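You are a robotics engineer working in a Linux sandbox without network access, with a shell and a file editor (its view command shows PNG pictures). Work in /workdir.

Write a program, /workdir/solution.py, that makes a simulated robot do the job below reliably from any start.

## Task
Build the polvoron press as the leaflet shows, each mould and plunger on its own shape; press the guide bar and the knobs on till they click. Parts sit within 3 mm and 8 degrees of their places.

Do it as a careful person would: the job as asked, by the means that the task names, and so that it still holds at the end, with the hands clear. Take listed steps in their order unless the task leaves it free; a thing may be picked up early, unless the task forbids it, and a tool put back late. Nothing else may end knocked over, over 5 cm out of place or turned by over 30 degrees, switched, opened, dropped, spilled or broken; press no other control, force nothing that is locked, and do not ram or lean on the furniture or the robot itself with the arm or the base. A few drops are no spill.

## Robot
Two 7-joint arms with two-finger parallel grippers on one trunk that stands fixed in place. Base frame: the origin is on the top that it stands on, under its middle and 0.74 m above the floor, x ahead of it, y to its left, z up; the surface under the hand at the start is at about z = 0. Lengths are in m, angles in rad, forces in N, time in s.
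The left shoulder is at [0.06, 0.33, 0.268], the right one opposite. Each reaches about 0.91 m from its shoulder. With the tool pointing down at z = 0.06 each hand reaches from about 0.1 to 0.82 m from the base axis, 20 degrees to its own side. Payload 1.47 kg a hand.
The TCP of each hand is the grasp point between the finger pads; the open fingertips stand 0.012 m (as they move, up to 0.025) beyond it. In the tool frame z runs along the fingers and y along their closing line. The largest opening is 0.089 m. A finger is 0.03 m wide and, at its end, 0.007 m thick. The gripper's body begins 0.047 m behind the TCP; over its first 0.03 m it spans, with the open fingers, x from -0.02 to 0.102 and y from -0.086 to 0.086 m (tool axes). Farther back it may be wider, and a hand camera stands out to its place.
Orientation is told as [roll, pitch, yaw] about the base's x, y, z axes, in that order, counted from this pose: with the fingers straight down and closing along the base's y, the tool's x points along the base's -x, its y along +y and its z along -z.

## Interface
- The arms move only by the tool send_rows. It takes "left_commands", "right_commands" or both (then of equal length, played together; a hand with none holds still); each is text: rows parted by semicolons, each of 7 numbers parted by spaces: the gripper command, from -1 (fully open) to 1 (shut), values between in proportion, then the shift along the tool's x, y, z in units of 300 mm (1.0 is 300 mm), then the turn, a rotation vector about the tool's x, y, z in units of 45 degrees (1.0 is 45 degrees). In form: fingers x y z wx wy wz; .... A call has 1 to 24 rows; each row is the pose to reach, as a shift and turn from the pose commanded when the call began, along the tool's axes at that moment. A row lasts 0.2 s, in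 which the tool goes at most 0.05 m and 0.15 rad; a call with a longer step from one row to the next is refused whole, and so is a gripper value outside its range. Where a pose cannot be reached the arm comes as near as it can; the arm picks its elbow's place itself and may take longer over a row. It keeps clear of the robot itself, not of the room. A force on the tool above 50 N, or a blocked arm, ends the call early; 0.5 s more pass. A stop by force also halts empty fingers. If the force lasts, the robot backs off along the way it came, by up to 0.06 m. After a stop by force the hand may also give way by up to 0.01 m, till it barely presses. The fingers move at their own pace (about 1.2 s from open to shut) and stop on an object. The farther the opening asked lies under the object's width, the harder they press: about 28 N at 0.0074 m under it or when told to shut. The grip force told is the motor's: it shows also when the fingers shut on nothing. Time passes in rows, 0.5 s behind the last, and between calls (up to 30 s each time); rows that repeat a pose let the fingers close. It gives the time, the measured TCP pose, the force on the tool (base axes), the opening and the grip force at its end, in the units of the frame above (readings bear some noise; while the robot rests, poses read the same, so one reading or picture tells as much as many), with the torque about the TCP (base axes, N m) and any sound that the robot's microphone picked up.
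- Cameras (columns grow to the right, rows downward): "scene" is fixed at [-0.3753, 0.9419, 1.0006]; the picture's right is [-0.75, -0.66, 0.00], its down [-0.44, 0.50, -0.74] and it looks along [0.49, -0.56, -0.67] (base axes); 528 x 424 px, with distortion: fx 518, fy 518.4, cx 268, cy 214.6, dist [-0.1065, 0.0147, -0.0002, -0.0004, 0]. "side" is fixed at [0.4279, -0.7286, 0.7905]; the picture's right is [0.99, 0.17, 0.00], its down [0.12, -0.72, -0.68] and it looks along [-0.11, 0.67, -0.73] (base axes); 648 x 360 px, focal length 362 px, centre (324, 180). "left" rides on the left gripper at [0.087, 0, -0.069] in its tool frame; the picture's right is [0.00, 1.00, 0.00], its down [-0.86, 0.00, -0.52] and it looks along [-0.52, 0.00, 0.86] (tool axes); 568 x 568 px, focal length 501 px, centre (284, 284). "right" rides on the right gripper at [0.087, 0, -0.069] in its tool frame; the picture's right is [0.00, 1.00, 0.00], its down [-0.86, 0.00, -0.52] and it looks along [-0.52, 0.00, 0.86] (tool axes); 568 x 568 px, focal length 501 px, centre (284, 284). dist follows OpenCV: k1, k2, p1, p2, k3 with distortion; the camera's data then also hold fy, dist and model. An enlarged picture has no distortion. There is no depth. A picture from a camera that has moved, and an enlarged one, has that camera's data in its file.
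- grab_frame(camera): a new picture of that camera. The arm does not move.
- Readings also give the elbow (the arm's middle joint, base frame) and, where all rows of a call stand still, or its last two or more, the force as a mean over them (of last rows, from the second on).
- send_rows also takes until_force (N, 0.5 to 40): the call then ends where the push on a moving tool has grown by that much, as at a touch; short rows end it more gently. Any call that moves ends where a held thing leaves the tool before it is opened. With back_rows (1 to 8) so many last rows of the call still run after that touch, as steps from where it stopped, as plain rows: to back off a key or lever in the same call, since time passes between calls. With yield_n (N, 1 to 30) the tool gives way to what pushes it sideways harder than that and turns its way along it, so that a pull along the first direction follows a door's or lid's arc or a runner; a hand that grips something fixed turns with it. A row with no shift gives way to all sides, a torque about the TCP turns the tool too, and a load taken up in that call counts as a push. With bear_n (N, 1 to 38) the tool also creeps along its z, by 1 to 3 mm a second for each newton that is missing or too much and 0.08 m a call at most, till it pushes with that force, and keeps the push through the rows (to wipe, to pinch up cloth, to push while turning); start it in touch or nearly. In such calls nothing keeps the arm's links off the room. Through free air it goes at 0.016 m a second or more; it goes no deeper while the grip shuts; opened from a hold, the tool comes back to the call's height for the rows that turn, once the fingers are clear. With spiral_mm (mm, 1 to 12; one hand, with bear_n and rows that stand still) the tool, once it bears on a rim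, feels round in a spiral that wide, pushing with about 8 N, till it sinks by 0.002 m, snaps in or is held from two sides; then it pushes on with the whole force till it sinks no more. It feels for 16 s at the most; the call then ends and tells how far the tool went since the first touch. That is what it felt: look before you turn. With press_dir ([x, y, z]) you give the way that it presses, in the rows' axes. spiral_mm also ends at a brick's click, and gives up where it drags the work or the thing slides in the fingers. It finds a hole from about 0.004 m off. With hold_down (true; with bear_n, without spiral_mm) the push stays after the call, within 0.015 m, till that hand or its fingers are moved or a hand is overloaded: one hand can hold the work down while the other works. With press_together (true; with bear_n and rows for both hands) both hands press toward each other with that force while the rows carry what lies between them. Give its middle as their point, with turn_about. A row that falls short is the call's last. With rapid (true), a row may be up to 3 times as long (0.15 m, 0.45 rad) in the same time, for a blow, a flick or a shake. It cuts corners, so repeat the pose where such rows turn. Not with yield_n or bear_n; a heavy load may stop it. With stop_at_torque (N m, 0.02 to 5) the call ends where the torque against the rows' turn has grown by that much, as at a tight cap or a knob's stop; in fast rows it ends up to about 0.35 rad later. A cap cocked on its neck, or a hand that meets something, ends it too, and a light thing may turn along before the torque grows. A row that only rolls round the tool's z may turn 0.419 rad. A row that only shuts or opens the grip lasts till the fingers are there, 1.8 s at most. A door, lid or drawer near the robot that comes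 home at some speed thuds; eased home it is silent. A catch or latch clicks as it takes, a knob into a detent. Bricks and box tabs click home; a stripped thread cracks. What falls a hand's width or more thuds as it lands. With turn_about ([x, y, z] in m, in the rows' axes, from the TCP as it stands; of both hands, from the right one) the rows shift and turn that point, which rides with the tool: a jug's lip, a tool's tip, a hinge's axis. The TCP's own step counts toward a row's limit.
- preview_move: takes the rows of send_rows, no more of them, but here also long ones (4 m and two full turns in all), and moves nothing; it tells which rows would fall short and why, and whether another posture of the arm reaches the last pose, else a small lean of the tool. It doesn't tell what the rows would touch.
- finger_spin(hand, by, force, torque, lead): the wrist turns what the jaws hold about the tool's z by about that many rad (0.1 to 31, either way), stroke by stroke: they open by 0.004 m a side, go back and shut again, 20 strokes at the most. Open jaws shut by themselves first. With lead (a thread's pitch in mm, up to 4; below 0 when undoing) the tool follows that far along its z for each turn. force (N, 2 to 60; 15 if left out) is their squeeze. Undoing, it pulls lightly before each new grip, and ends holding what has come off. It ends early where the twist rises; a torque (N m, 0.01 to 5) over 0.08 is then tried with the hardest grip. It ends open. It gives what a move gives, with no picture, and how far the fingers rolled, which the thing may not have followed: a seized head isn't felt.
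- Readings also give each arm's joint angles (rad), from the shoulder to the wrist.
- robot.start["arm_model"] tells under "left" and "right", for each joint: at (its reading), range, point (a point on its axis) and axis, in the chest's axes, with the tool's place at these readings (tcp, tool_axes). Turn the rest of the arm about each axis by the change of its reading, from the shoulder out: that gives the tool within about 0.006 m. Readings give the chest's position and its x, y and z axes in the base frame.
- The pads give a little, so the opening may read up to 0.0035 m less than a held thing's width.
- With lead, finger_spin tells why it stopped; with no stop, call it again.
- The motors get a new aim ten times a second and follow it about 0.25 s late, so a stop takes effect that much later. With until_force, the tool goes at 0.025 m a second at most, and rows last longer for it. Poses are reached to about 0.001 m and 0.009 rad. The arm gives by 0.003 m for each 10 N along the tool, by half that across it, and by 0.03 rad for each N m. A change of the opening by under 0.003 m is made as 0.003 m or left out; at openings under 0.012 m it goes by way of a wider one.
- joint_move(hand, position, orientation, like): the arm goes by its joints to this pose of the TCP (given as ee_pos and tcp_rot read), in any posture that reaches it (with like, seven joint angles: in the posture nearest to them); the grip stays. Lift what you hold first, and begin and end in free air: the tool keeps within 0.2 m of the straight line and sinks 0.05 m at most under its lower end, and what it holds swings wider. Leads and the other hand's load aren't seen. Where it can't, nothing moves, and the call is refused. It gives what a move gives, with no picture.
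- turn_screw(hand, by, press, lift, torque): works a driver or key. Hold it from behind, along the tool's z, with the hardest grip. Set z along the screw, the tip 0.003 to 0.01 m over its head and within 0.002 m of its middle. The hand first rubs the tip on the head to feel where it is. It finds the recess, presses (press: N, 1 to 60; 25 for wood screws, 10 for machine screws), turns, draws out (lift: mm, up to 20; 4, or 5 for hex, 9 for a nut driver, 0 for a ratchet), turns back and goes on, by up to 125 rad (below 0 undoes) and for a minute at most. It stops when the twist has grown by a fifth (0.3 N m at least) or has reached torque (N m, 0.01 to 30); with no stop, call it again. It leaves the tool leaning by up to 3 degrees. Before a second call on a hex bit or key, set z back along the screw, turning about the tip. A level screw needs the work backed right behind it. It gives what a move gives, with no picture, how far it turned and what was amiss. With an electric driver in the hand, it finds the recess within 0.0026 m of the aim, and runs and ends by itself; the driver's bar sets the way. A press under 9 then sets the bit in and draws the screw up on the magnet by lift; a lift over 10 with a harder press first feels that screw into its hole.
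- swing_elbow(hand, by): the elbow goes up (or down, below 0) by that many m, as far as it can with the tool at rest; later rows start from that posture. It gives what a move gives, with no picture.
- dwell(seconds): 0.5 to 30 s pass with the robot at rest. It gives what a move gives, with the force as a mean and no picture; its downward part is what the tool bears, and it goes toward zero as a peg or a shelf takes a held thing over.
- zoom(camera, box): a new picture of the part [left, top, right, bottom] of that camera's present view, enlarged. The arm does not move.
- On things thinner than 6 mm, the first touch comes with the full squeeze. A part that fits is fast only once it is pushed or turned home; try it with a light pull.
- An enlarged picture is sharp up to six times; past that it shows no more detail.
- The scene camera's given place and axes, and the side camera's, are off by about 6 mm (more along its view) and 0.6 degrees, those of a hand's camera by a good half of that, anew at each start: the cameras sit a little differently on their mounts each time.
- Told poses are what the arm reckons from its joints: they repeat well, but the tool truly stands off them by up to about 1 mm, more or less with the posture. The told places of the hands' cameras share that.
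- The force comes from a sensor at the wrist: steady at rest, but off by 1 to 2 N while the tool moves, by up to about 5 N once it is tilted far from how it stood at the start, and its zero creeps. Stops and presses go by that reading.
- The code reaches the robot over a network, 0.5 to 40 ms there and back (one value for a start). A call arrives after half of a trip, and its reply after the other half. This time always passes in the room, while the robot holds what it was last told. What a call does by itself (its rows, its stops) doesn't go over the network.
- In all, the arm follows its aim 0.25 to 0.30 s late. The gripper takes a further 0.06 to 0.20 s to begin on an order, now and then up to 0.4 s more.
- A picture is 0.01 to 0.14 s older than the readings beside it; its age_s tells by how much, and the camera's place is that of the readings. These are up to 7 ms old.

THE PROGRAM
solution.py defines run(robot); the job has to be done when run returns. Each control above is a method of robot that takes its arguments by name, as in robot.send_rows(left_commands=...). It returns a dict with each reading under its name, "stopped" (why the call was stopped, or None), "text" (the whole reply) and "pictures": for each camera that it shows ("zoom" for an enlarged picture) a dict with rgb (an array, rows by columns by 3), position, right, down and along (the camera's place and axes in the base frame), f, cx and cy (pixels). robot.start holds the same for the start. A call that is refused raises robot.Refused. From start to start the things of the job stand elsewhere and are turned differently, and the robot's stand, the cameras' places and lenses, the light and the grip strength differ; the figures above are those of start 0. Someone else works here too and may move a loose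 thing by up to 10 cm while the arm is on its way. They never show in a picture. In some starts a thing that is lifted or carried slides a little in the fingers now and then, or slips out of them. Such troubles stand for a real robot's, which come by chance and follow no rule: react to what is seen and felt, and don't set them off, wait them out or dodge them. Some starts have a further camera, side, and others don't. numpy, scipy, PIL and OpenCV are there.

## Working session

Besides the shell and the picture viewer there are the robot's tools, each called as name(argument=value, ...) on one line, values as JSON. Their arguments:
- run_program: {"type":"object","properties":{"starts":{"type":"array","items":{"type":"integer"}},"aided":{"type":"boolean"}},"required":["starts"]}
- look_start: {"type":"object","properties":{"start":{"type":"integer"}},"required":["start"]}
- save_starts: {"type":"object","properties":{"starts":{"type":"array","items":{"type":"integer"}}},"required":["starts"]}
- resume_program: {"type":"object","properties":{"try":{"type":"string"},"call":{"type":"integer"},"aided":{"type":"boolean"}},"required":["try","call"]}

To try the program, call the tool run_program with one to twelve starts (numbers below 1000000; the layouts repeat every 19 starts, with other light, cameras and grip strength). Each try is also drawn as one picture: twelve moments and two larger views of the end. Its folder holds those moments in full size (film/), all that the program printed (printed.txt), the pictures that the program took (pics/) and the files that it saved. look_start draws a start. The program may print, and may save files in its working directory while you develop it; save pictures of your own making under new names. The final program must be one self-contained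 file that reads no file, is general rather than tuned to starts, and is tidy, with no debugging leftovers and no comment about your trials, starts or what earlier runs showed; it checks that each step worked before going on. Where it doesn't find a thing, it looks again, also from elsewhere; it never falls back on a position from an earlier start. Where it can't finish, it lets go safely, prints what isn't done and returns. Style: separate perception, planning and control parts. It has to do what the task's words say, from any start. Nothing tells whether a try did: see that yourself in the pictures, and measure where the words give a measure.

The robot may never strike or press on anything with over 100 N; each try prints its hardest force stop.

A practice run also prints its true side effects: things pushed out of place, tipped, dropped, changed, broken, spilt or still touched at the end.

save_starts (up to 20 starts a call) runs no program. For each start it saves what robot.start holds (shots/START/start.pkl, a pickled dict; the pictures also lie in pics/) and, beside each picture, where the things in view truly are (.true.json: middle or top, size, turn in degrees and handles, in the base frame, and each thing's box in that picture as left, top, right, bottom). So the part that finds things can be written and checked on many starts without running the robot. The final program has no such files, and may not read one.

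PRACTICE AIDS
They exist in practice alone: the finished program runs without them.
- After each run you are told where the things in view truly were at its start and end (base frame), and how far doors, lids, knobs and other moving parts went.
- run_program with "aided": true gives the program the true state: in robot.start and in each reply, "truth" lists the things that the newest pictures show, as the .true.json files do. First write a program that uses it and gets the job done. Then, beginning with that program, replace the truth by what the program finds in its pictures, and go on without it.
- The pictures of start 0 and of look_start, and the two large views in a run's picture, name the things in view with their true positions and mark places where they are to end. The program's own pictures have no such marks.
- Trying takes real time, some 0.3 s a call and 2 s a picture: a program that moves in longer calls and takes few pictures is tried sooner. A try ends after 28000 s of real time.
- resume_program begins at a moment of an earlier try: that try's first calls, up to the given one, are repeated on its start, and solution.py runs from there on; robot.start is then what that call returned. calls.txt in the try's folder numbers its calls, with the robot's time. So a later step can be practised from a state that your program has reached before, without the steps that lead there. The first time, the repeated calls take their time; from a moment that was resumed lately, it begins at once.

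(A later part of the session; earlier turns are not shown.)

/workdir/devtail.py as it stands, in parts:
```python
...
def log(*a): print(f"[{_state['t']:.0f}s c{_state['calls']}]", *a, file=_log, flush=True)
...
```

run_program(starts=[45,46,48,49,50,55,76,77,80,81,85,92], aided=true)

```text
start 45: the program ran to its end; ended at 746 s after 631 calls; force stops 0; side effects: none; picture: runs/017_start45/film.png
truly, at the start (base frame, m): press bed middle [0.332, 0.133, 0.055], turned -175.0 degrees; round mould middle [0.482, 0.495, 0.016], turned 97.0 degrees; round plunger middle [0.484, 0.028, 0.039], turned -117.0 degrees; square mould middle [0.211, 0.349, 0.012], turned -150.0 degrees; square plunger middle [0.374, -0.037, 0.043], turned -92.0 degrees; oval mould middle [0.468, 0.428, 0.016], turned -12.0 degrees; oval plunger middle [0.115, -0.009, 0.039], turned -40.0 degrees; triangular mould middle [0.437, 0.329, 0.012], turned 110.0 degrees; triangular plunger middle [0.426, -0.022, 0.043], turned 105.0 degrees; six-sided mould middle [0.245, 0.484, 0.016], turned 128.0 degrees; six-sided plunger middle [0.476, -0.123, 0.043], turned -94.0 degrees; red knob middle [0.411, 0.588, 0.014], turned -90.0 degrees; blue knob middle [0.13, 0.642, 0.01], turned -130.0 degrees; yellow knob middle [0.467, 0.588, 0.014], turned -90.0 degrees; green knob middle [0.299, 0.588, 0.014], turned -90.0 degrees; purple knob middle [0.355, 0.588, 0.014], turned -90.0 degrees
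truly, at the end (base frame, m): press bed middle [0.332, 0.133, 0.055], turned -175.0 degrees; round mould middle [0.436, 0.141, 0.032], turned 48.0 degrees; round plunger middle [0.436, 0.141, 0.064], turned -98.0 degrees; square mould middle [0.383, 0.137, 0.032], turned 5.0 degrees; square plunger middle [0.383, 0.137, 0.064], turned -85.0 degrees; oval mould middle [0.332, 0.132, 0.032], turned 5.0 degrees; oval plunger middle [0.333, 0.132, 0.064], turned 5.0 degrees; triangular mould middle [0.277, 0.13, 0.032], turned 65.0 degrees; triangular plunger middle [0.276, 0.13, 0.064], turned 65.0 degrees; six-sided mould middle [0.228, 0.124, 0.032], turned 64.0 degrees; six-sided plunger middle [0.229, 0.124, 0.064], turned -116.0 degrees; red knob middle [0.436, 0.141, 0.103], turned -144.0 degrees; blue knob middle [0.383, 0.137, 0.103], turned 134.0 degrees; yellow knob middle [0.333, 0.132, 0.103], turned -160.0 degrees; green knob middle [0.28, 0.129, 0.103], turned -172.0 degrees; purple knob middle [0.229, 0.124, 0.103], turned -176.0 degrees
The round mould: it is not where it was.
The press is built.

start 46: the program ran to its end; ended at 747 s after 624 calls; force stops 0; side effects: none; picture: runs/017_start46/film.png
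truly, at the start (base frame, m): press bed middle [0.319, -0.144, 0.055], turned -5.0 degrees; round mould middle [0.446, 0.118, 0.016], turned 39.0 degrees; round plunger middle [0.314, -0.421, 0.043], turned 44.0 degrees; square mould middle [0.321, 0.122, 0.016], turned -103.0 degrees; square plunger middle [0.473, -0.307, 0.043], turned 1.0 degrees; oval mould middle [0.438, 0.221, 0.016], turned 111.0 degrees; oval plunger middle [0.296, -0.361, 0.043], turned 149.0 degrees; triangular mould middle [0.295, 0.029, 0.012], turned -134.0 degrees; triangular plunger middle [0.475, -0.408, 0.043], turned -10.0 degrees; six-sided mould middle [0.274, 0.216, 0.016], turned 43.0 degrees; six-sided plunger middle [0.395, -0.361, 0.043], turned 27.0 degrees; red knob middle [0.411, 0.288, 0.014], turned -90.0 degrees; blue knob middle [0.083, 0.217, 0.01], turned -119.0 degrees; yellow knob middle [0.467, 0.288, 0.014], turned -90.0 degrees; green knob middle [0.299, 0.288, 0.014], turned -90.0 degrees; purple knob middle [0.355, 0.288, 0.014], turned -90.0 degrees
truly, at the end (base frame, m): press bed middle [0.319, -0.145, 0.055], turned -5.0 degrees; round mould middle [0.216, -0.135, 0.032], turned 4.0 degrees; round plunger middle [0.216, -0.135, 0.064], turned 114.0 degrees; square mould middle [0.268, -0.14, 0.032], turned -95.0 degrees; square plunger middle [0.269, -0.14, 0.064], turned -5.0 degrees; oval mould middle [0.319, -0.145, 0.032], turned -4.0 degrees; oval plunger middle [0.319, -0.145, 0.064], turned 176.0 degrees; triangular mould middle [0.375, -0.151, 0.032], turned -125.0 degrees; triangular plunger middle [0.373, -0.145, 0.064], turned -5.0 degrees; six-sided mould middle [0.423, -0.154, 0.032], turned -66.0 degrees; six-sided plunger middle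 [0.424, -0.154, 0.064], turned 54.0 degrees; red knob middle [0.216, -0.135, 0.103], turned -137.0 degrees; blue knob middle [0.269, -0.14, 0.103], turned -109.0 degrees; yellow knob middle [0.319, -0.145, 0.103], turned -140.0 degrees; green knob middle [0.372, -0.149, 0.103], turned -140.0 degrees; purple knob middle [0.424, -0.154, 0.103], turned -140.0 degrees
The red knob: it is not where it was.
The red knob: the hand did not get to it.
The red knob: the hand did not get to it.
The press is built.

start 48: the program ran to its end; ended at 988 s after 765 calls; force stops 0; side effects: none; picture: runs/017_start48/film.png
truly, at the start (base frame, m): press bed middle [0.328, -0.226, 0.055], turned 176.0 degrees; round mould middle [0.43, 0.009, 0.016], turned -122.0 degrees; round plunger middle [0.302, -0.493, 0.043], turned 170.0 degrees; square mould middle [0.297, 0.09, 0.016], turned 147.0 degrees; square plunger middle [0.352, -0.429, 0.043], turned 122.0 degrees; oval mould middle [0.225, 0.111, 0.016], turned 128.0 degrees; oval plunger middle [0.212, -0.464, 0.043], turned -133.0 degrees; triangular mould middle [0.407, 0.119, 0.016], turned -119.0 degrees; triangular plunger middle [0.418, -0.466, 0.043], turned 46.0 degrees; six-sided mould middle [0.353, 0.014, 0.016], turned -25.0 degrees; six-sided plunger middle [0.485, -0.346, 0.039], turned -76.0 degrees; red knob middle [0.411, 0.188, 0.014], turned -90.0 degrees; blue knob middle [0.085, 0.197, 0.01], turned 80.0 degrees; yellow knob middle [0.467, 0.188, 0.014], turned -90.0 degrees; green knob middle [0.299, 0.188, 0.014], turned -90.0 degrees; purple knob middle [0.355, 0.188, 0.014], turned -90.0 degrees
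truly, at the end (base frame, m): press bed middle [0.328, -0.227, 0.055], turned 176.0 degrees; round mould middle [0.432, -0.234, 0.032], turned -158.0 degrees; round plunger middle [0.433, -0.234, 0.064], turned -135.0 degrees; square mould middle [0.381, -0.231, 0.032], turned 176.0 degrees; square plunger middle [0.381, -0.231, 0.064], turned 177.0 degrees; oval mould middle [0.329, -0.227, 0.032], turned 176.0 degrees; oval plunger middle [0.329, -0.227, 0.064], turned -5.0 degrees; triangular mould middle [0.276, -0.227, 0.032], turned 176.0 degrees; triangular plunger middle [0.273, -0.221, 0.064], turned 56.0 degrees; six-sided mould middle [0.225, -0.219, 0.032], turned -64.0 degrees; six-sided plunger middle [0.225, -0.22, 0.064], turned -124.0 degrees; red knob middle [0.433, -0.234, 0.103], turned -124.0 degrees; blue knob middle [0.381, -0.231, 0.103], turned -175.0 degrees; yellow knob middle [0.329, -0.227, 0.103], turned -145.0 degrees; green knob middle [0.276, -0.223, 0.103], turned -125.0 degrees; purple knob middle [0.355, 0.188, 0.014], turned -90.0 degrees
The yellow knob: the hand did not get to it.
The purple knob: the hand did not get to it.
The purple knob: the hand did not get to it.
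The purple knob: the hand did not get to it.
The purple knob: the hand did not get to it.
The purple knob: the hand did not get to it.
The purple knob: the hand did not get to it.
The purple knob: the hand did not get to it.
The purple knob: the hand did not get to it.
The purple knob: the hand did not get to it.
The purple knob: the hand did not get to it.
The purple knob: the hand did not get to it.
The purple knob: the hand did not get to it.
The purple knob: the hand did not get to it.
The purple knob: the hand did not get to it.
Not fitted: purple knob.

start 49: the program ran to its end; ended at 912 s after 723 calls; force stops 0; side effects: none; picture: runs/017_start49/film.png
truly, at the start (base frame, m): press bed middle [0.339, -0.202, 0.055], turned 54.0 degrees; round mould middle [0.485, 0.024, 0.016], turned -45.0 degrees; round plunger middle [0.265, -0.535, 0.043], turned 110.0 degrees; square mould middle [0.229, 0.117, 0.016], turned 15.0 degrees; square plunger middle [0.414, -0.421, 0.043], turned 151.0 degrees; oval mould middle [0.44, 0.112, 0.016], turned 53.0 degrees; oval plunger middle [0.168, -0.477, 0.039], turned -94.0 degrees; triangular mould middle [0.365, 0.001, 0.016], turned 110.0 degrees; triangular plunger middle [0.357, -0.522, 0.043], turned -1.0 degrees; six-sided mould middle [0.339, 0.091, 0.016], turned 118.0 degrees; six-sided plunger middle [0.313, -0.465, 0.043], turned 160.0 degrees; red knob middle [0.411, 0.188, 0.014], turned -90.0 degrees; blue knob middle [0.122, 0.212, 0.01], turned 120.0 degrees; yellow knob middle [0.467, 0.188, 0.014], turned -90.0 degrees; green knob middle [0.299, 0.188, 0.014], turned -90.0 degrees; purple knob middle [0.355, 0.188, 0.014], turned -90.0 degrees
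truly, at the end (base frame, m): press bed middle [0.339, -0.202, 0.055], turned 54.0 degrees; round mould middle [0.278, -0.286, 0.032], turned -80.0 degrees; round plunger middle [0.386, -0.042, 0.023], turned -164.0 degrees; square mould middle [0.309, -0.244, 0.032], turned 54.0 degrees; square plunger middle [0.309, -0.244, 0.064], turned 145.0 degrees; oval mould middle [0.339, -0.201, 0.032], turned 55.0 degrees; oval plunger middle [0.339, -0.201, 0.064], turned 55.0 degrees; triangular mould middle [0.367, -0.157, 0.032], turned 54.0 degrees; triangular plunger middle [0.367, -0.156, 0.064], turned 54.0 degrees; six-sided mould middle [0.4, -0.117, 0.032], turned 114.0 degrees; six-sided plunger middle [0.401, -0.116, 0.064], turned -126.0 degrees; red knob middle [0.411, 0.188, 0.014], turned -90.0 degrees; blue knob middle [0.122, 0.212, 0.01], turned 120.0 degrees; yellow knob middle [0.467, 0.188, 0.014], turned -90.0 degrees; green knob middle [0.299, 0.188, 0.014], turned -90.0 degrees; purple knob middle [0.355, 0.188, 0.014], turned -90.0 degrees
The round plunger: it slipped out of the fingers.
The round plunger: it is not where it was.
The round plunger: it is not where it was.
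The round plunger: the hand did not get to it.
The round plunger: it is not where it was.
The round plunger: it is not where it was.
The round plunger: it is not where it was.
Not fitted: round plunger, guide bar, yellow knob, purple knob, red knob, green knob, blue knob.

start 50: the program ran to its end; ended at 732 s after 597 calls; force stops 0; side effects: none; picture: runs/017_start50/film.png
truly, at the start (base frame, m): press bed middle [0.329, -0.047, 0.055], turned 2.0 degrees; round mould middle [0.427, 0.122, 0.016], turned 102.0 degrees; round plunger middle [0.217, -0.243, 0.039], turned -13.0 degrees; square mould middle [0.371, 0.207, 0.016], turned -14.0 degrees; square plunger middle [0.331, -0.322, 0.043], turned -123.0 degrees; oval mould middle [0.474, 0.204, 0.016], turned 63.0 degrees; oval plunger middle [0.249, -0.307, 0.043], turned -110.0 degrees; triangular mould middle [0.341, 0.115, 0.016], turned 61.0 degrees; triangular plunger middle [0.339, -0.412, 0.043], turned 138.0 degrees; six-sided mould middle [0.237, 0.229, 0.016], turned -158.0 degrees; six-sided plunger middle [0.449, -0.248, 0.039], turned 155.0 degrees; red knob middle [0.411, 0.288, 0.014], turned -90.0 degrees; blue knob middle [0.076, 0.189, 0.01], turned 179.0 degrees; yellow knob middle [0.467, 0.288, 0.014], turned -90.0 degrees; green knob middle [0.299, 0.288, 0.014], turned -90.0 degrees; purple knob middle [0.355, 0.288, 0.014], turned -90.0 degrees
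truly, at the end (base frame, m): press bed middle [0.329, -0.047, 0.055], turned 2.0 degrees; round mould middle [0.225, -0.051, 0.032], turned 59.0 degrees; round plunger middle [0.225, -0.051, 0.064], turned -11.0 degrees; square mould middle [0.277, -0.049, 0.032], turned -88.0 degrees; square plunger middle [0.278, -0.049, 0.064], turned -88.0 degrees; oval mould middle [0.329, -0.048, 0.032], turned 3.0 degrees; oval plunger middle [0.329, -0.047, 0.064], turned 2.0 degrees; triangular mould middle [0.381, -0.041, 0.032], turned 2.0 degrees; triangular plunger middle [0.385, -0.047, 0.064], turned -117.0 degrees; six-sided mould middle [0.433, -0.043, 0.032], turned 122.0 degrees; six-sided plunger middle [0.433, -0.043, 0.064], turned -178.0 degrees; red knob middle [0.225, -0.051, 0.103], turned -148.0 degrees; blue knob middle [0.278, -0.049, 0.103], turned -164.0 degrees; yellow knob middle [0.329, -0.047, 0.103], turned -148.0 degrees; green knob middle [0.382, -0.045, 0.103], turned -135.0 degrees; purple knob middle [0.433, -0.043, 0.103], turned -133.0 degrees
The green knob: it is not where it was.
The press is built.

start 55: the program ran to its end; ended at 720 s after 638 calls; force stops 0; side effects: none; picture: runs/017_start55/film.png
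truly, at the start (base frame, m): press bed middle [0.366, -0.109, 0.055], turned -91.0 degrees; round mould middle [0.461, 0.228, 0.016], turned 78.0 degrees; round plunger middle [0.306, -0.402, 0.043], turned -130.0 degrees; square mould middle [0.233, 0.23, 0.016], turned 164.0 degrees; square plunger middle [0.304, -0.325, 0.043], turned -93.0 degrees; oval mould middle [0.473, 0.046, 0.012], turned -115.0 degrees; oval plunger middle [0.222, -0.362, 0.043], turned -49.0 degrees; triangular mould middle [0.243, 0.141, 0.016], turned -97.0 degrees; triangular plunger middle [0.259, -0.241, 0.039], turned 103.0 degrees; six-sided mould middle [0.49, 0.115, 0.016], turned -171.0 degrees; six-sided plunger middle [0.39, -0.397, 0.043], turned -159.0 degrees; red knob middle [0.411, 0.288, 0.014], turned -90.0 degrees; blue knob middle [0.056, 0.215, 0.01], turned -101.0 degrees; yellow knob middle [0.467, 0.288, 0.014], turned -90.0 degrees; green knob middle [0.299, 0.288, 0.014], turned -90.0 degrees; purple knob middle [0.355, 0.288, 0.014], turned -90.0 degrees
truly, at the end (base frame, m): press bed middle [0.366, -0.109, 0.055], turned -91.0 degrees; round mould middle [0.367, -0.005, 0.032], turned 77.0 degrees; round plunger middle [0.367, -0.005, 0.064], turned -71.0 degrees; square mould middle [0.366, -0.056, 0.032], turned 89.0 degrees; square plunger middle [0.366, -0.056, 0.064], turned -92.0 degrees; oval mould middle [0.366, -0.108, 0.032], turned -91.0 degrees; oval plunger middle [0.366, -0.107, 0.064], turned 89.0 degrees; triangular mould middle [0.369, -0.161, 0.032], turned -91.0 degrees; triangular plunger middle [0.363, -0.164, 0.064], turned 149.0 degrees; six-sided mould middle [0.365, -0.212, 0.032], turned 150.0 degrees; six-sided plunger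 middle [0.365, -0.212, 0.064], turned -150.0 degrees; red knob middle [0.411, 0.288, 0.014], turned -90.0 degrees; blue knob middle [0.056, 0.215, 0.01], turned -101.0 degrees; yellow knob middle [0.467, 0.288, 0.014], turned -90.0 degrees; green knob middle [0.299, 0.288, 0.014], turned -90.0 degrees; purple knob middle [0.355, 0.288, 0.014], turned -90.0 degrees
The triangular mould: it slipped out of the fingers.
Not fitted: guide bar, yellow knob, purple knob, red knob, green knob, blue knob.

start 76: the program ran to its end; ended at 685 s after 558 calls; force stops 0; side effects: none; picture: runs/017_start76/film.png
truly, at the start (base frame, m): press bed middle [0.337, 0.013, 0.055], turned 14.0 degrees; round mould middle [0.433, 0.235, 0.016], turned -144.0 degrees; round plunger middle [0.364, -0.173, 0.039], turned -155.0 degrees; square mould middle [0.256, 0.207, 0.016], turned -175.0 degrees; square plunger middle [0.462, -0.141, 0.039], turned -43.0 degrees; oval mould middle [0.447, 0.314, 0.016], turned 64.0 degrees; oval plunger middle [0.13, -0.206, 0.039], turned 77.0 degrees; triangular mould middle [0.344, 0.225, 0.016], turned -13.0 degrees; triangular plunger middle [0.44, -0.214, 0.043], turned 87.0 degrees; six-sided mould middle [0.269, 0.298, 0.016], turned 40.0 degrees; six-sided plunger middle [0.327, -0.275, 0.043], turned -12.0 degrees; red knob middle [0.411, 0.388, 0.014], turned -90.0 degrees; blue knob middle [0.221, 0.424, 0.014], turned -46.0 degrees; yellow knob middle [0.467, 0.388, 0.014], turned -90.0 degrees; green knob middle [0.299, 0.388, 0.014], turned -90.0 degrees; purple knob middle [0.355, 0.388, 0.014], turned -90.0 degrees
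truly, at the end (base frame, m): press bed middle [0.337, 0.012, 0.055], turned 14.0 degrees; round mould middle [0.236, -0.012, 0.032], turned 170.0 degrees; round plunger middle [0.236, -0.011, 0.064], turned -126.0 degrees; square mould middle [0.286, 0.0, 0.032], turned -166.0 degrees; square plunger middle [0.286, 0.001, 0.064], turned 14.0 degrees; oval mould middle [0.338, 0.012, 0.032], turned 14.0 degrees; oval plunger middle [0.338, 0.012, 0.064], turned 13.0 degrees; triangular mould middle [0.392, 0.024, 0.032], turned -106.0 degrees; triangular plunger middle [0.385, 0.023, 0.064], turned 134.0 degrees; six-sided mould middle [0.439, 0.037, 0.032], turned -46.0 degrees; six-sided plunger middle [0.439, 0.037, 0.064], turned 15.0 degrees; red knob middle [0.236, -0.011, 0.103], turned -167.0 degrees; blue knob middle [0.286, 0.001, 0.103], turned -122.0 degrees; yellow knob middle [0.338, 0.012, 0.103], turned -152.0 degrees; green knob middle [0.388, 0.026, 0.103], turned -151.0 degrees; purple knob middle [0.439, 0.037, 0.103], turned -137.0 degrees
The press is built.

start 77: the program ran to its end; ended at 627 s after 573 calls; force stops 0; side effects: none; picture: runs/017_start77/film.png
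truly, at the start (base frame, m): press bed middle [0.348, -0.128, 0.055], turned -9.0 degrees; round mould middle [0.491, 0.143, 0.016], turned 74.0 degrees; round plunger middle [0.493, -0.455, 0.043], turned -31.0 degrees; square mould middle [0.228, 0.071, 0.016], turned 168.0 degrees; square plunger middle [0.471, -0.339, 0.043], turned -27.0 degrees; oval mould middle [0.376, 0.01, 0.012], turned -105.0 degrees; oval plunger middle [0.234, -0.493, 0.043], turned 53.0 degrees; triangular mould middle [0.242, -0.007, 0.012], turned -44.0 degrees; triangular plunger middle [0.338, -0.475, 0.043], turned 78.0 degrees; six-sided mould middle [0.31, 0.067, 0.016], turned 88.0 degrees; six-sided plunger middle [0.212, -0.295, 0.039], turned -68.0 degrees; red knob middle [0.411, 0.238, 0.014], turned -90.0 degrees; blue knob middle [0.256, 0.213, 0.014], turned -147.0 degrees; yellow knob middle [0.467, 0.238, 0.014], turned -90.0 degrees; green knob middle [0.299, 0.238, 0.014], turned -90.0 degrees; purple knob middle [0.355, 0.238, 0.014], turned -90.0 degrees
truly, at the end (base frame, m): press bed middle [0.348, -0.128, 0.055], turned -9.0 degrees; round mould middle [0.245, -0.112, 0.032], turned 106.0 degrees; round plunger middle [0.245, -0.112, 0.064], turned 35.0 degrees; square mould middle [0.296, -0.119, 0.032], turned 171.0 degrees; square plunger middle [0.297, -0.119, 0.064], turned -8.0 degrees; oval mould middle [0.348, -0.127, 0.032], turned 171.0 degrees; oval plunger middle [0.349, -0.127, 0.064], turned 172.0 degrees; triangular mould middle [0.4, -0.131, 0.032], turned -9.0 degrees; triangular plunger middle [0.396, -0.136, 0.064], turned 111.0 degrees; six-sided mould middle [0.451, -0.143, 0.032], turned 51.0 degrees; six-sided plunger middle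 [0.452, -0.143, 0.064], turned 51.0 degrees; red knob middle [0.411, 0.238, 0.014], turned -90.0 degrees; blue knob middle [0.256, 0.213, 0.014], turned -147.0 degrees; yellow knob middle [0.467, 0.238, 0.014], turned -90.0 degrees; green knob middle [0.299, 0.238, 0.014], turned -90.0 degrees; purple knob middle [0.355, 0.238, 0.014], turned -90.0 degrees
The guide bar: it slipped out of the fingers.
Not fitted: guide bar, yellow knob, purple knob, red knob, green knob, blue knob.

start 80: the program ran to its end; ended at 734 s after 629 calls; force stops 0; side effects: none; picture: runs/017_start80/film.png
truly, at the start (base frame, m): press bed middle [0.333, 0.197, 0.055], turned -168.0 degrees; round mould middle [0.465, 0.405, 0.016], turned 8.0 degrees; round plunger middle [0.333, -0.05, 0.043], turned -115.0 degrees; square mould middle [0.239, 0.501, 0.016], turned 16.0 degrees; square plunger middle [0.412, -0.031, 0.043], turned 18.0 degrees; oval mould middle [0.455, 0.332, 0.012], turned 68.0 degrees; oval plunger middle [0.125, -0.002, 0.039], turned 82.0 degrees; triangular mould middle [0.392, 0.413, 0.016], turned -79.0 degrees; triangular plunger middle [0.492, -0.068, 0.043], turned 120.0 degrees; six-sided mould middle [0.248, 0.331, 0.012], turned -55.0 degrees; six-sided plunger middle [0.259, 0.059, 0.039], turned -142.0 degrees; red knob middle [0.411, 0.588, 0.014], turned -90.0 degrees; blue knob middle [0.132, 0.625, 0.01], turned 61.0 degrees; yellow knob middle [0.467, 0.588, 0.014], turned -90.0 degrees; green knob middle [0.299, 0.588, 0.014], turned -90.0 degrees; purple knob middle [0.355, 0.588, 0.014], turned -90.0 degrees
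truly, at the end (base frame, m): press bed middle [0.333, 0.197, 0.055], turned -168.0 degrees; round mould middle [0.434, 0.22, 0.032], turned -26.0 degrees; round plunger middle [0.434, 0.22, 0.064], turned -72.0 degrees; square mould middle [0.384, 0.209, 0.032], turned -78.0 degrees; square plunger middle [0.383, 0.208, 0.064], turned 12.0 degrees; oval mould middle [0.333, 0.198, 0.032], turned 13.0 degrees; oval plunger middle [0.333, 0.198, 0.064], turned -168.0 degrees; triangular mould middle [0.285, 0.189, 0.032], turned -48.0 degrees; triangular plunger middle [0.278, 0.187, 0.064], turned 72.0 degrees; six-sided mould middle [0.231, 0.175, 0.032], turned -107.0 degrees; six-sided plunger middle [0.232, 0.175, 0.064], turned -107.0 degrees; red knob middle [0.434, 0.22, 0.103], turned -137.0 degrees; blue knob middle [0.383, 0.208, 0.103], turned -31.0 degrees; yellow knob middle [0.333, 0.198, 0.103], turned -153.0 degrees; green knob middle [0.282, 0.186, 0.103], turned -161.0 degrees; purple knob middle [0.232, 0.175, 0.103], turned -168.0 degrees
The green knob: it is not where it was.
The press is built.

start 81: the program ran to its end; ended at 717 s after 574 calls; force stops 0; side effects: none; picture: runs/017_start81/film.png
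truly, at the start (base frame, m): press bed middle [0.345, -0.026, 0.055], turned -27.0 degrees; round mould middle [0.326, 0.194, 0.016], turned -34.0 degrees; round plunger middle [0.429, -0.202, 0.039], turned -178.0 degrees; square mould middle [0.237, 0.166, 0.016], turned 16.0 degrees; square plunger middle [0.246, -0.204, 0.039], turned 80.0 degrees; oval mould middle [0.439, 0.251, 0.016], turned -35.0 degrees; oval plunger middle [0.29, -0.342, 0.043], turned 69.0 degrees; triangular mould middle [0.397, 0.183, 0.016], turned -17.0 degrees; triangular plunger middle [0.438, -0.341, 0.043], turned 171.0 degrees; six-sided mould middle [0.264, 0.276, 0.016], turned -139.0 degrees; six-sided plunger middle [0.497, -0.223, 0.039], turned -151.0 degrees; red knob middle [0.411, 0.338, 0.014], turned -90.0 degrees; blue knob middle [0.225, 0.361, 0.014], turned 14.0 degrees; yellow knob middle [0.467, 0.338, 0.014], turned -90.0 degrees; green knob middle [0.299, 0.338, 0.014], turned -90.0 degrees; purple knob middle [0.355, 0.338, 0.014], turned -90.0 degrees
truly, at the end (base frame, m): press bed middle [0.346, -0.026, 0.055], turned -27.0 degrees; round mould middle [0.253, 0.022, 0.032], turned -62.0 degrees; round plunger middle [0.253, 0.021, 0.064], turned -132.0 degrees; square mould middle [0.3, -0.002, 0.032], turned -27.0 degrees; square plunger middle [0.3, -0.001, 0.064], turned 63.0 degrees; oval mould middle [0.346, -0.026, 0.032], turned -27.0 degrees; oval plunger middle [0.346, -0.026, 0.064], turned 153.0 degrees; triangular mould middle [0.394, -0.053, 0.032], turned -147.0 degrees; triangular plunger middle [0.395, -0.053, 0.064], turned -147.0 degrees; six-sided mould middle [0.438, -0.073, 0.032], turned 93.0 degrees; six-sided plunger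 middle [0.438, -0.073, 0.064], turned -147.0 degrees; red knob middle [0.253, 0.021, 0.103], turned -147.0 degrees; blue knob middle [0.3, -0.001, 0.103], turned -67.0 degrees; yellow knob middle [0.346, -0.026, 0.103], turned -148.0 degrees; green knob middle [0.393, -0.049, 0.103], turned -148.0 degrees; purple knob middle [0.438, -0.073, 0.103], turned -133.0 degrees
The purple knob: the fingers did not get it squarely.
The press is built.

start 85: the program ran to its end; ended at 726 s after 577 calls; force stops 0; side effects: none; picture: runs/017_start85/film.png
truly, at the start (base frame, m): press bed middle [0.351, -0.125, 0.055], turned -5.0 degrees; round mould middle [0.32, 0.205, 0.016], turned 174.0 degrees; round plunger middle [0.455, -0.248, 0.039], turned -132.0 degrees; square mould middle [0.24, 0.107, 0.016], turned -42.0 degrees; square plunger middle [0.488, -0.351, 0.043], turned -38.0 degrees; oval mould middle [0.245, 0.193, 0.016], turned -32.0 degrees; oval plunger middle [0.281, -0.365, 0.043], turned 56.0 degrees; triangular mould middle [0.444, 0.032, 0.012], turned 169.0 degrees; triangular plunger middle [0.469, -0.438, 0.043], turned -132.0 degrees; six-sided mould middle [0.36, 0.134, 0.016], turned -52.0 degrees; six-sided plunger middle [0.39, -0.334, 0.043], turned 39.0 degrees; red knob middle [0.411, 0.288, 0.014], turned -90.0 degrees; blue knob middle [0.117, 0.232, 0.01], turned 137.0 degrees; yellow knob middle [0.467, 0.288, 0.014], turned -90.0 degrees; green knob middle [0.299, 0.288, 0.014], turned -90.0 degrees; purple knob middle [0.355, 0.288, 0.014], turned -90.0 degrees
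truly, at the end (base frame, m): press bed middle [0.352, -0.125, 0.055], turned -5.0 degrees; round mould middle [0.248, -0.115, 0.032], turned 137.0 degrees; round plunger middle [0.248, -0.115, 0.064], turned -93.0 degrees; square mould middle [0.3, -0.12, 0.032], turned -95.0 degrees; square plunger middle [0.3, -0.12, 0.064], turned -6.0 degrees; oval mould middle [0.352, -0.125, 0.032], turned -5.0 degrees; oval plunger middle [0.352, -0.125, 0.064], turned 175.0 degrees; triangular mould middle [0.4, -0.132, 0.032], turned 115.0 degrees; triangular plunger middle [0.407, -0.133, 0.064], turned -126.0 degrees; six-sided mould middle [0.455, -0.135, 0.032], turned -66.0 degrees; six-sided plunger middle [0.455, -0.134, 0.064], turned 55.0 degrees; red knob middle [0.248, -0.115, 0.103], turned -150.0 degrees; blue knob middle [0.3, -0.12, 0.103], turned 130.0 degrees; yellow knob middle [0.352, -0.125, 0.103], turned -141.0 degrees; green knob middle [0.404, -0.13, 0.103], turned -142.0 degrees; purple knob middle [0.455, -0.134, 0.103], turned -127.0 degrees
The oval plunger: it slipped out of the fingers.
The press is built.

start 92: the program ran to its end; ended at 715 s after 580 calls; force stops 0; side effects: none; picture: runs/017_start92/film.png
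truly, at the start (base frame, m): press bed middle [0.298, -0.114, 0.055], turned 149.0 degrees; round mould middle [0.439, 0.043, 0.012], turned 2.0 degrees; round plunger middle [0.223, -0.271, 0.039], turned -10.0 degrees; square mould middle [0.361, 0.118, 0.016], turned 160.0 degrees; square plunger middle [0.495, -0.258, 0.039], turned -14.0 degrees; oval mould middle [0.428, 0.166, 0.016], turned -179.0 degrees; oval plunger middle [0.245, -0.386, 0.043], turned 83.0 degrees; triangular mould middle [0.25, 0.223, 0.016], turned -102.0 degrees; triangular plunger middle [0.461, -0.428, 0.043], turned -107.0 degrees; six-sided mould middle [0.329, 0.225, 0.016], turned -66.0 degrees; six-sided plunger middle [0.356, -0.323, 0.043], turned 102.0 degrees; red knob middle [0.411, 0.288, 0.014], turned -90.0 degrees; blue knob middle [0.114, 0.22, 0.01], turned -34.0 degrees; yellow knob middle [0.467, 0.288, 0.014], turned -90.0 degrees; green knob middle [0.299, 0.288, 0.014], turned -90.0 degrees; purple knob middle [0.355, 0.288, 0.014], turned -90.0 degrees
truly, at the end (base frame, m): press bed middle [0.298, -0.114, 0.055], turned 149.0 degrees; round mould middle [0.387, -0.168, 0.032], turned -29.0 degrees; round plunger middle [0.181, -0.224, 0.01], turned 48.0 degrees; square mould middle [0.343, -0.141, 0.032], turned 59.0 degrees; square plunger middle [0.344, -0.14, 0.064], turned 59.0 degrees; oval mould middle [0.299, -0.114, 0.032], turned 149.0 degrees; oval plunger middle [0.299, -0.114, 0.064], turned 148.0 degrees; triangular mould middle [0.257, -0.087, 0.032], turned -91.0 degrees; triangular plunger middle [0.257, -0.086, 0.064], turned -91.0 degrees; six-sided mould middle [0.209, -0.06, 0.032], turned -91.0 degrees; six-sided plunger middle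 [0.208, -0.06, 0.064], turned 149.0 degrees; red knob middle [0.411, 0.288, 0.014], turned -90.0 degrees; blue knob middle [0.114, 0.22, 0.01], turned -34.0 degrees; yellow knob middle [0.467, 0.288, 0.014], turned -90.0 degrees; green knob middle [0.299, 0.288, 0.014], turned -90.0 degrees; purple knob middle [0.355, 0.288, 0.014], turned -90.0 degrees
The triangular mould: it is not where it was.
The round plunger: it slipped out of the fingers.
The round plunger: there is no way to take it.
The round plunger: there is no way to take it.
The round plunger: there is no way to take it.
The round plunger: there is no way to take it.
The round plunger: there is no way to take it.
The round plunger: there is no way to take it.
The round plunger: there is no way to take it.
The round plunger: there is no way to take it.
The round plunger: there is no way to take it.
The round plunger: there is no way to take it.
The round plunger: there is no way to take it.
The round plunger: there is no way to take it.
The round plunger: there is no way to take it.
Not fitted: round plunger, guide bar, yellow knob, purple knob, red knob, green knob, blue knob.
```

```bash
cd /workdir && cat > f.sh <<'E'
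# f.sh rundir from to pattern
awk -v a=$2 -v b=$3 '{split($2,x,/[c\]]/); if (x[2]+0>=a && x[2]+0<=b) print}' runs/$1/log.txt | grep -E "${4:-.}" | sed 's/array//g; s/np.float64//g; s/  */ /g; s/^\[[0-9]*s /[/'| cut -c1-${W:-140} | head -${N:-30}
E
chmod +x f.sh; grep -n -B4 -m2 "did not get to it" runs/017_start48/log.txt | sed 's/  */ /g' | cut -c1-140; grep -B4 -m1 "did not get to it" runs/017_start46/log.txt | sed 's/  */ /g' | cut -c1-140; grep -h " room" runs/017_start4[68]/log.txt; grep -A8 -m1 "plan purple knob" runs/017_start48/log.txt | sed 's/  */ /g' | cut -c1-140
```

```text
182-[479s c407] fitted guide bar True
183-[479s c407] plan yellow knob right 0.17 (466.0 189.1 5.7 y-0.0 t0.0) 90.0 56.0 pitch [-0. 0.] (327.7 -226.9 94.5 y-34.2 t0.0)
184-[479s c407] plan yellow knob right 0.89 (466.0 189.1 5.7 y-0.0 t0.0) -0.0 -34.0 pitch [-0. 0.] (327.7 -226.9 94.5 y-34.2 t0.0)
185-[479s c407] plan yellow knob right 4.57 (466.0 189.1 5.7 y-0.0 t0.0) -90.0 -124.0 pitch [0. 0.] (327.7 -226.9 94.5 y-34.2 t0.0)
186:[479s c407] SETBACK yellow knob the hand did not get to it
--
209-[538s c454] fitted yellow knob True
210-[538s c454] plan purple knob right 3.38 (354.4 189.8 7.2 y-0.0 t0.0) -120.0 -154.0 pitch [-0.2 -0.2] (223.9 -217.7 93.1 y-34.4 t0.0)
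211-[544s c456] plan purple knob right 3.22 (354.4 189.8 7.2 y-0.0 t0.0) -30.0 -49.0 pitch [-0. 0.] (223.9 -217.7 93.1 y-19.4 t0.0)
212-[544s c456] plan purple knob right 6.92 (354.4 189.8 7.2 y-0.0 t0.0) 150.0 131.0 pitch [0. 0.] (223.9 -217.7 93.1 y-19.4 t0.0)
213:[544s c456] SETBACK purple knob the hand did not get to it
[585s c498] settle 0.99 0.97 0.85 3 (389.7 228.3 5.1 y-20.9 t0.2)
[585s c498] plan red knob right 2.23 (389.7 228.3 5.1 y-20.9 t0.2) 174.0 160.0 pitch [0. 0.] (215.8 -136.1 93.5 y-34.9 t0.0)
[590s c499] plan red knob right 2.09 (389.7 228.3 5.1 y-20.9 t0.2) -96.0 -140.0 pitch [-0. 0.] (215.8 -136.1 93.5 y-64.9 t0.0)
[590s c499] plan red knob right 5.63 (389.7 228.3 5.1 y-20.9 t0.2) 24.0 10.0 pitch [-0. 0.] (215.8 -136.1 93.5 y-34.9 t0.0)
[590s c499] SETBACK red knob the hand did not get to it
[89s c85] room Room(right=np.float64(-0.6713421564131531), left=np.float64(0.43807799566761496), far=np.float64(0.5148054374283093))
[88s c82] room Room(right=np.float64(-0.7924532153611743), left=np.float64(0.38), far=np.float64(0.5232355249313926))
[538s c454] plan purple knob right 3.38 (354.4 189.8 7.2 y-0.0 t0.0) -120.0 -154.0 pitch [-0.2 -0.2] (223.9 -217.7 93.1 y-34.4 t0.0)
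[544s c456] plan purple knob right 3.22 (354.4 189.8 7.2 y-0.0 t0.0) -30.0 -49.0 pitch [-0. 0.] (223.9 -217.7 93.1 y-19.4 t0.0)
[544s c456] plan purple knob right 6.92 (354.4 189.8 7.2 y-0.0 t0.0) 150.0 131.0 pitch [0. 0.] (223.9 -217.7 93.1 y-19.4 t0.0)
[544s c456] SETBACK purple knob the hand did not get to it
[552s c462] sight 0.96 0.91 0.76 (355.9 190.8 6.3 y-0.2 t10.1)
[552s c463] sight 0.77 0.76 0.66 (355.3 188.6 20.5 y160.0 t178.4)
[552s c464] sight 0.75 0.6 0.49 (363.0 189.2 -6.7 y174.6 t68.4)
[552s c465] sight 0.71 0.64 0.46 (347.7 189.9 -6.1 y-0.6 t77.4)
[563s c473] sights 3
```

```bash
cd /workdir && wc -l src/*.py && cat build.sh && cat f.sh && ls runs | tail -20
```

```text
   113 src/a_geometry.py
   128 src/b1_shapes.py
   146 src/b2_kit.py
    43 src/b3_hand.py
    87 src/c_kinematics.py
   239 src/d1_views.py
   146 src/d2_finding.py
   271 src/d3_scene.py
   110 src/e1_motion.py
   222 src/e2_transfer.py
   125 src/f1_arm.py
   462 src/g_job.py
  2092 total
#!/bin/bash
# build.sh dev|final
cd /workdir; python3 - "$1" <<'P'
import glob,sys
s='\n\n'.join(open(f).read().rstrip('\n')+'\n' for f in sorted(glob.glob('src/*.py')))
if sys.argv[1]=='dev': s+=open('devtail.py').read()
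else: s=''.join(l for l in s.splitlines(True) if not l.rstrip().endswith('# dev'))
open('solution.py','w').write(s)
P
python3 -c "compile(open('/workdir/solution.py').read(),'s','exec')"
# f.sh rundir from to pattern
awk -v a=$2 -v b=$3 '{split($2,x,/[c\]]/); if (x[2]+0>=a && x[2]+0<=b) print}' runs/$1/log.txt | grep -E "${4:-.}" | sed 's/array//g; s/np.float64//g; s/  */ /g; s/^\[[0-9]*s /[/'| cut -c1-${W:-140} | head -${N:-30}
015_start71
015_start72
015_start73
015_start74
016_start71
016_start73
016_start74
016_start75
017_start45
017_start46
017_start48
017_start49
017_start50
017_start55
017_start76
017_start77
017_start80
017_start81
017_start85
017_start92
```

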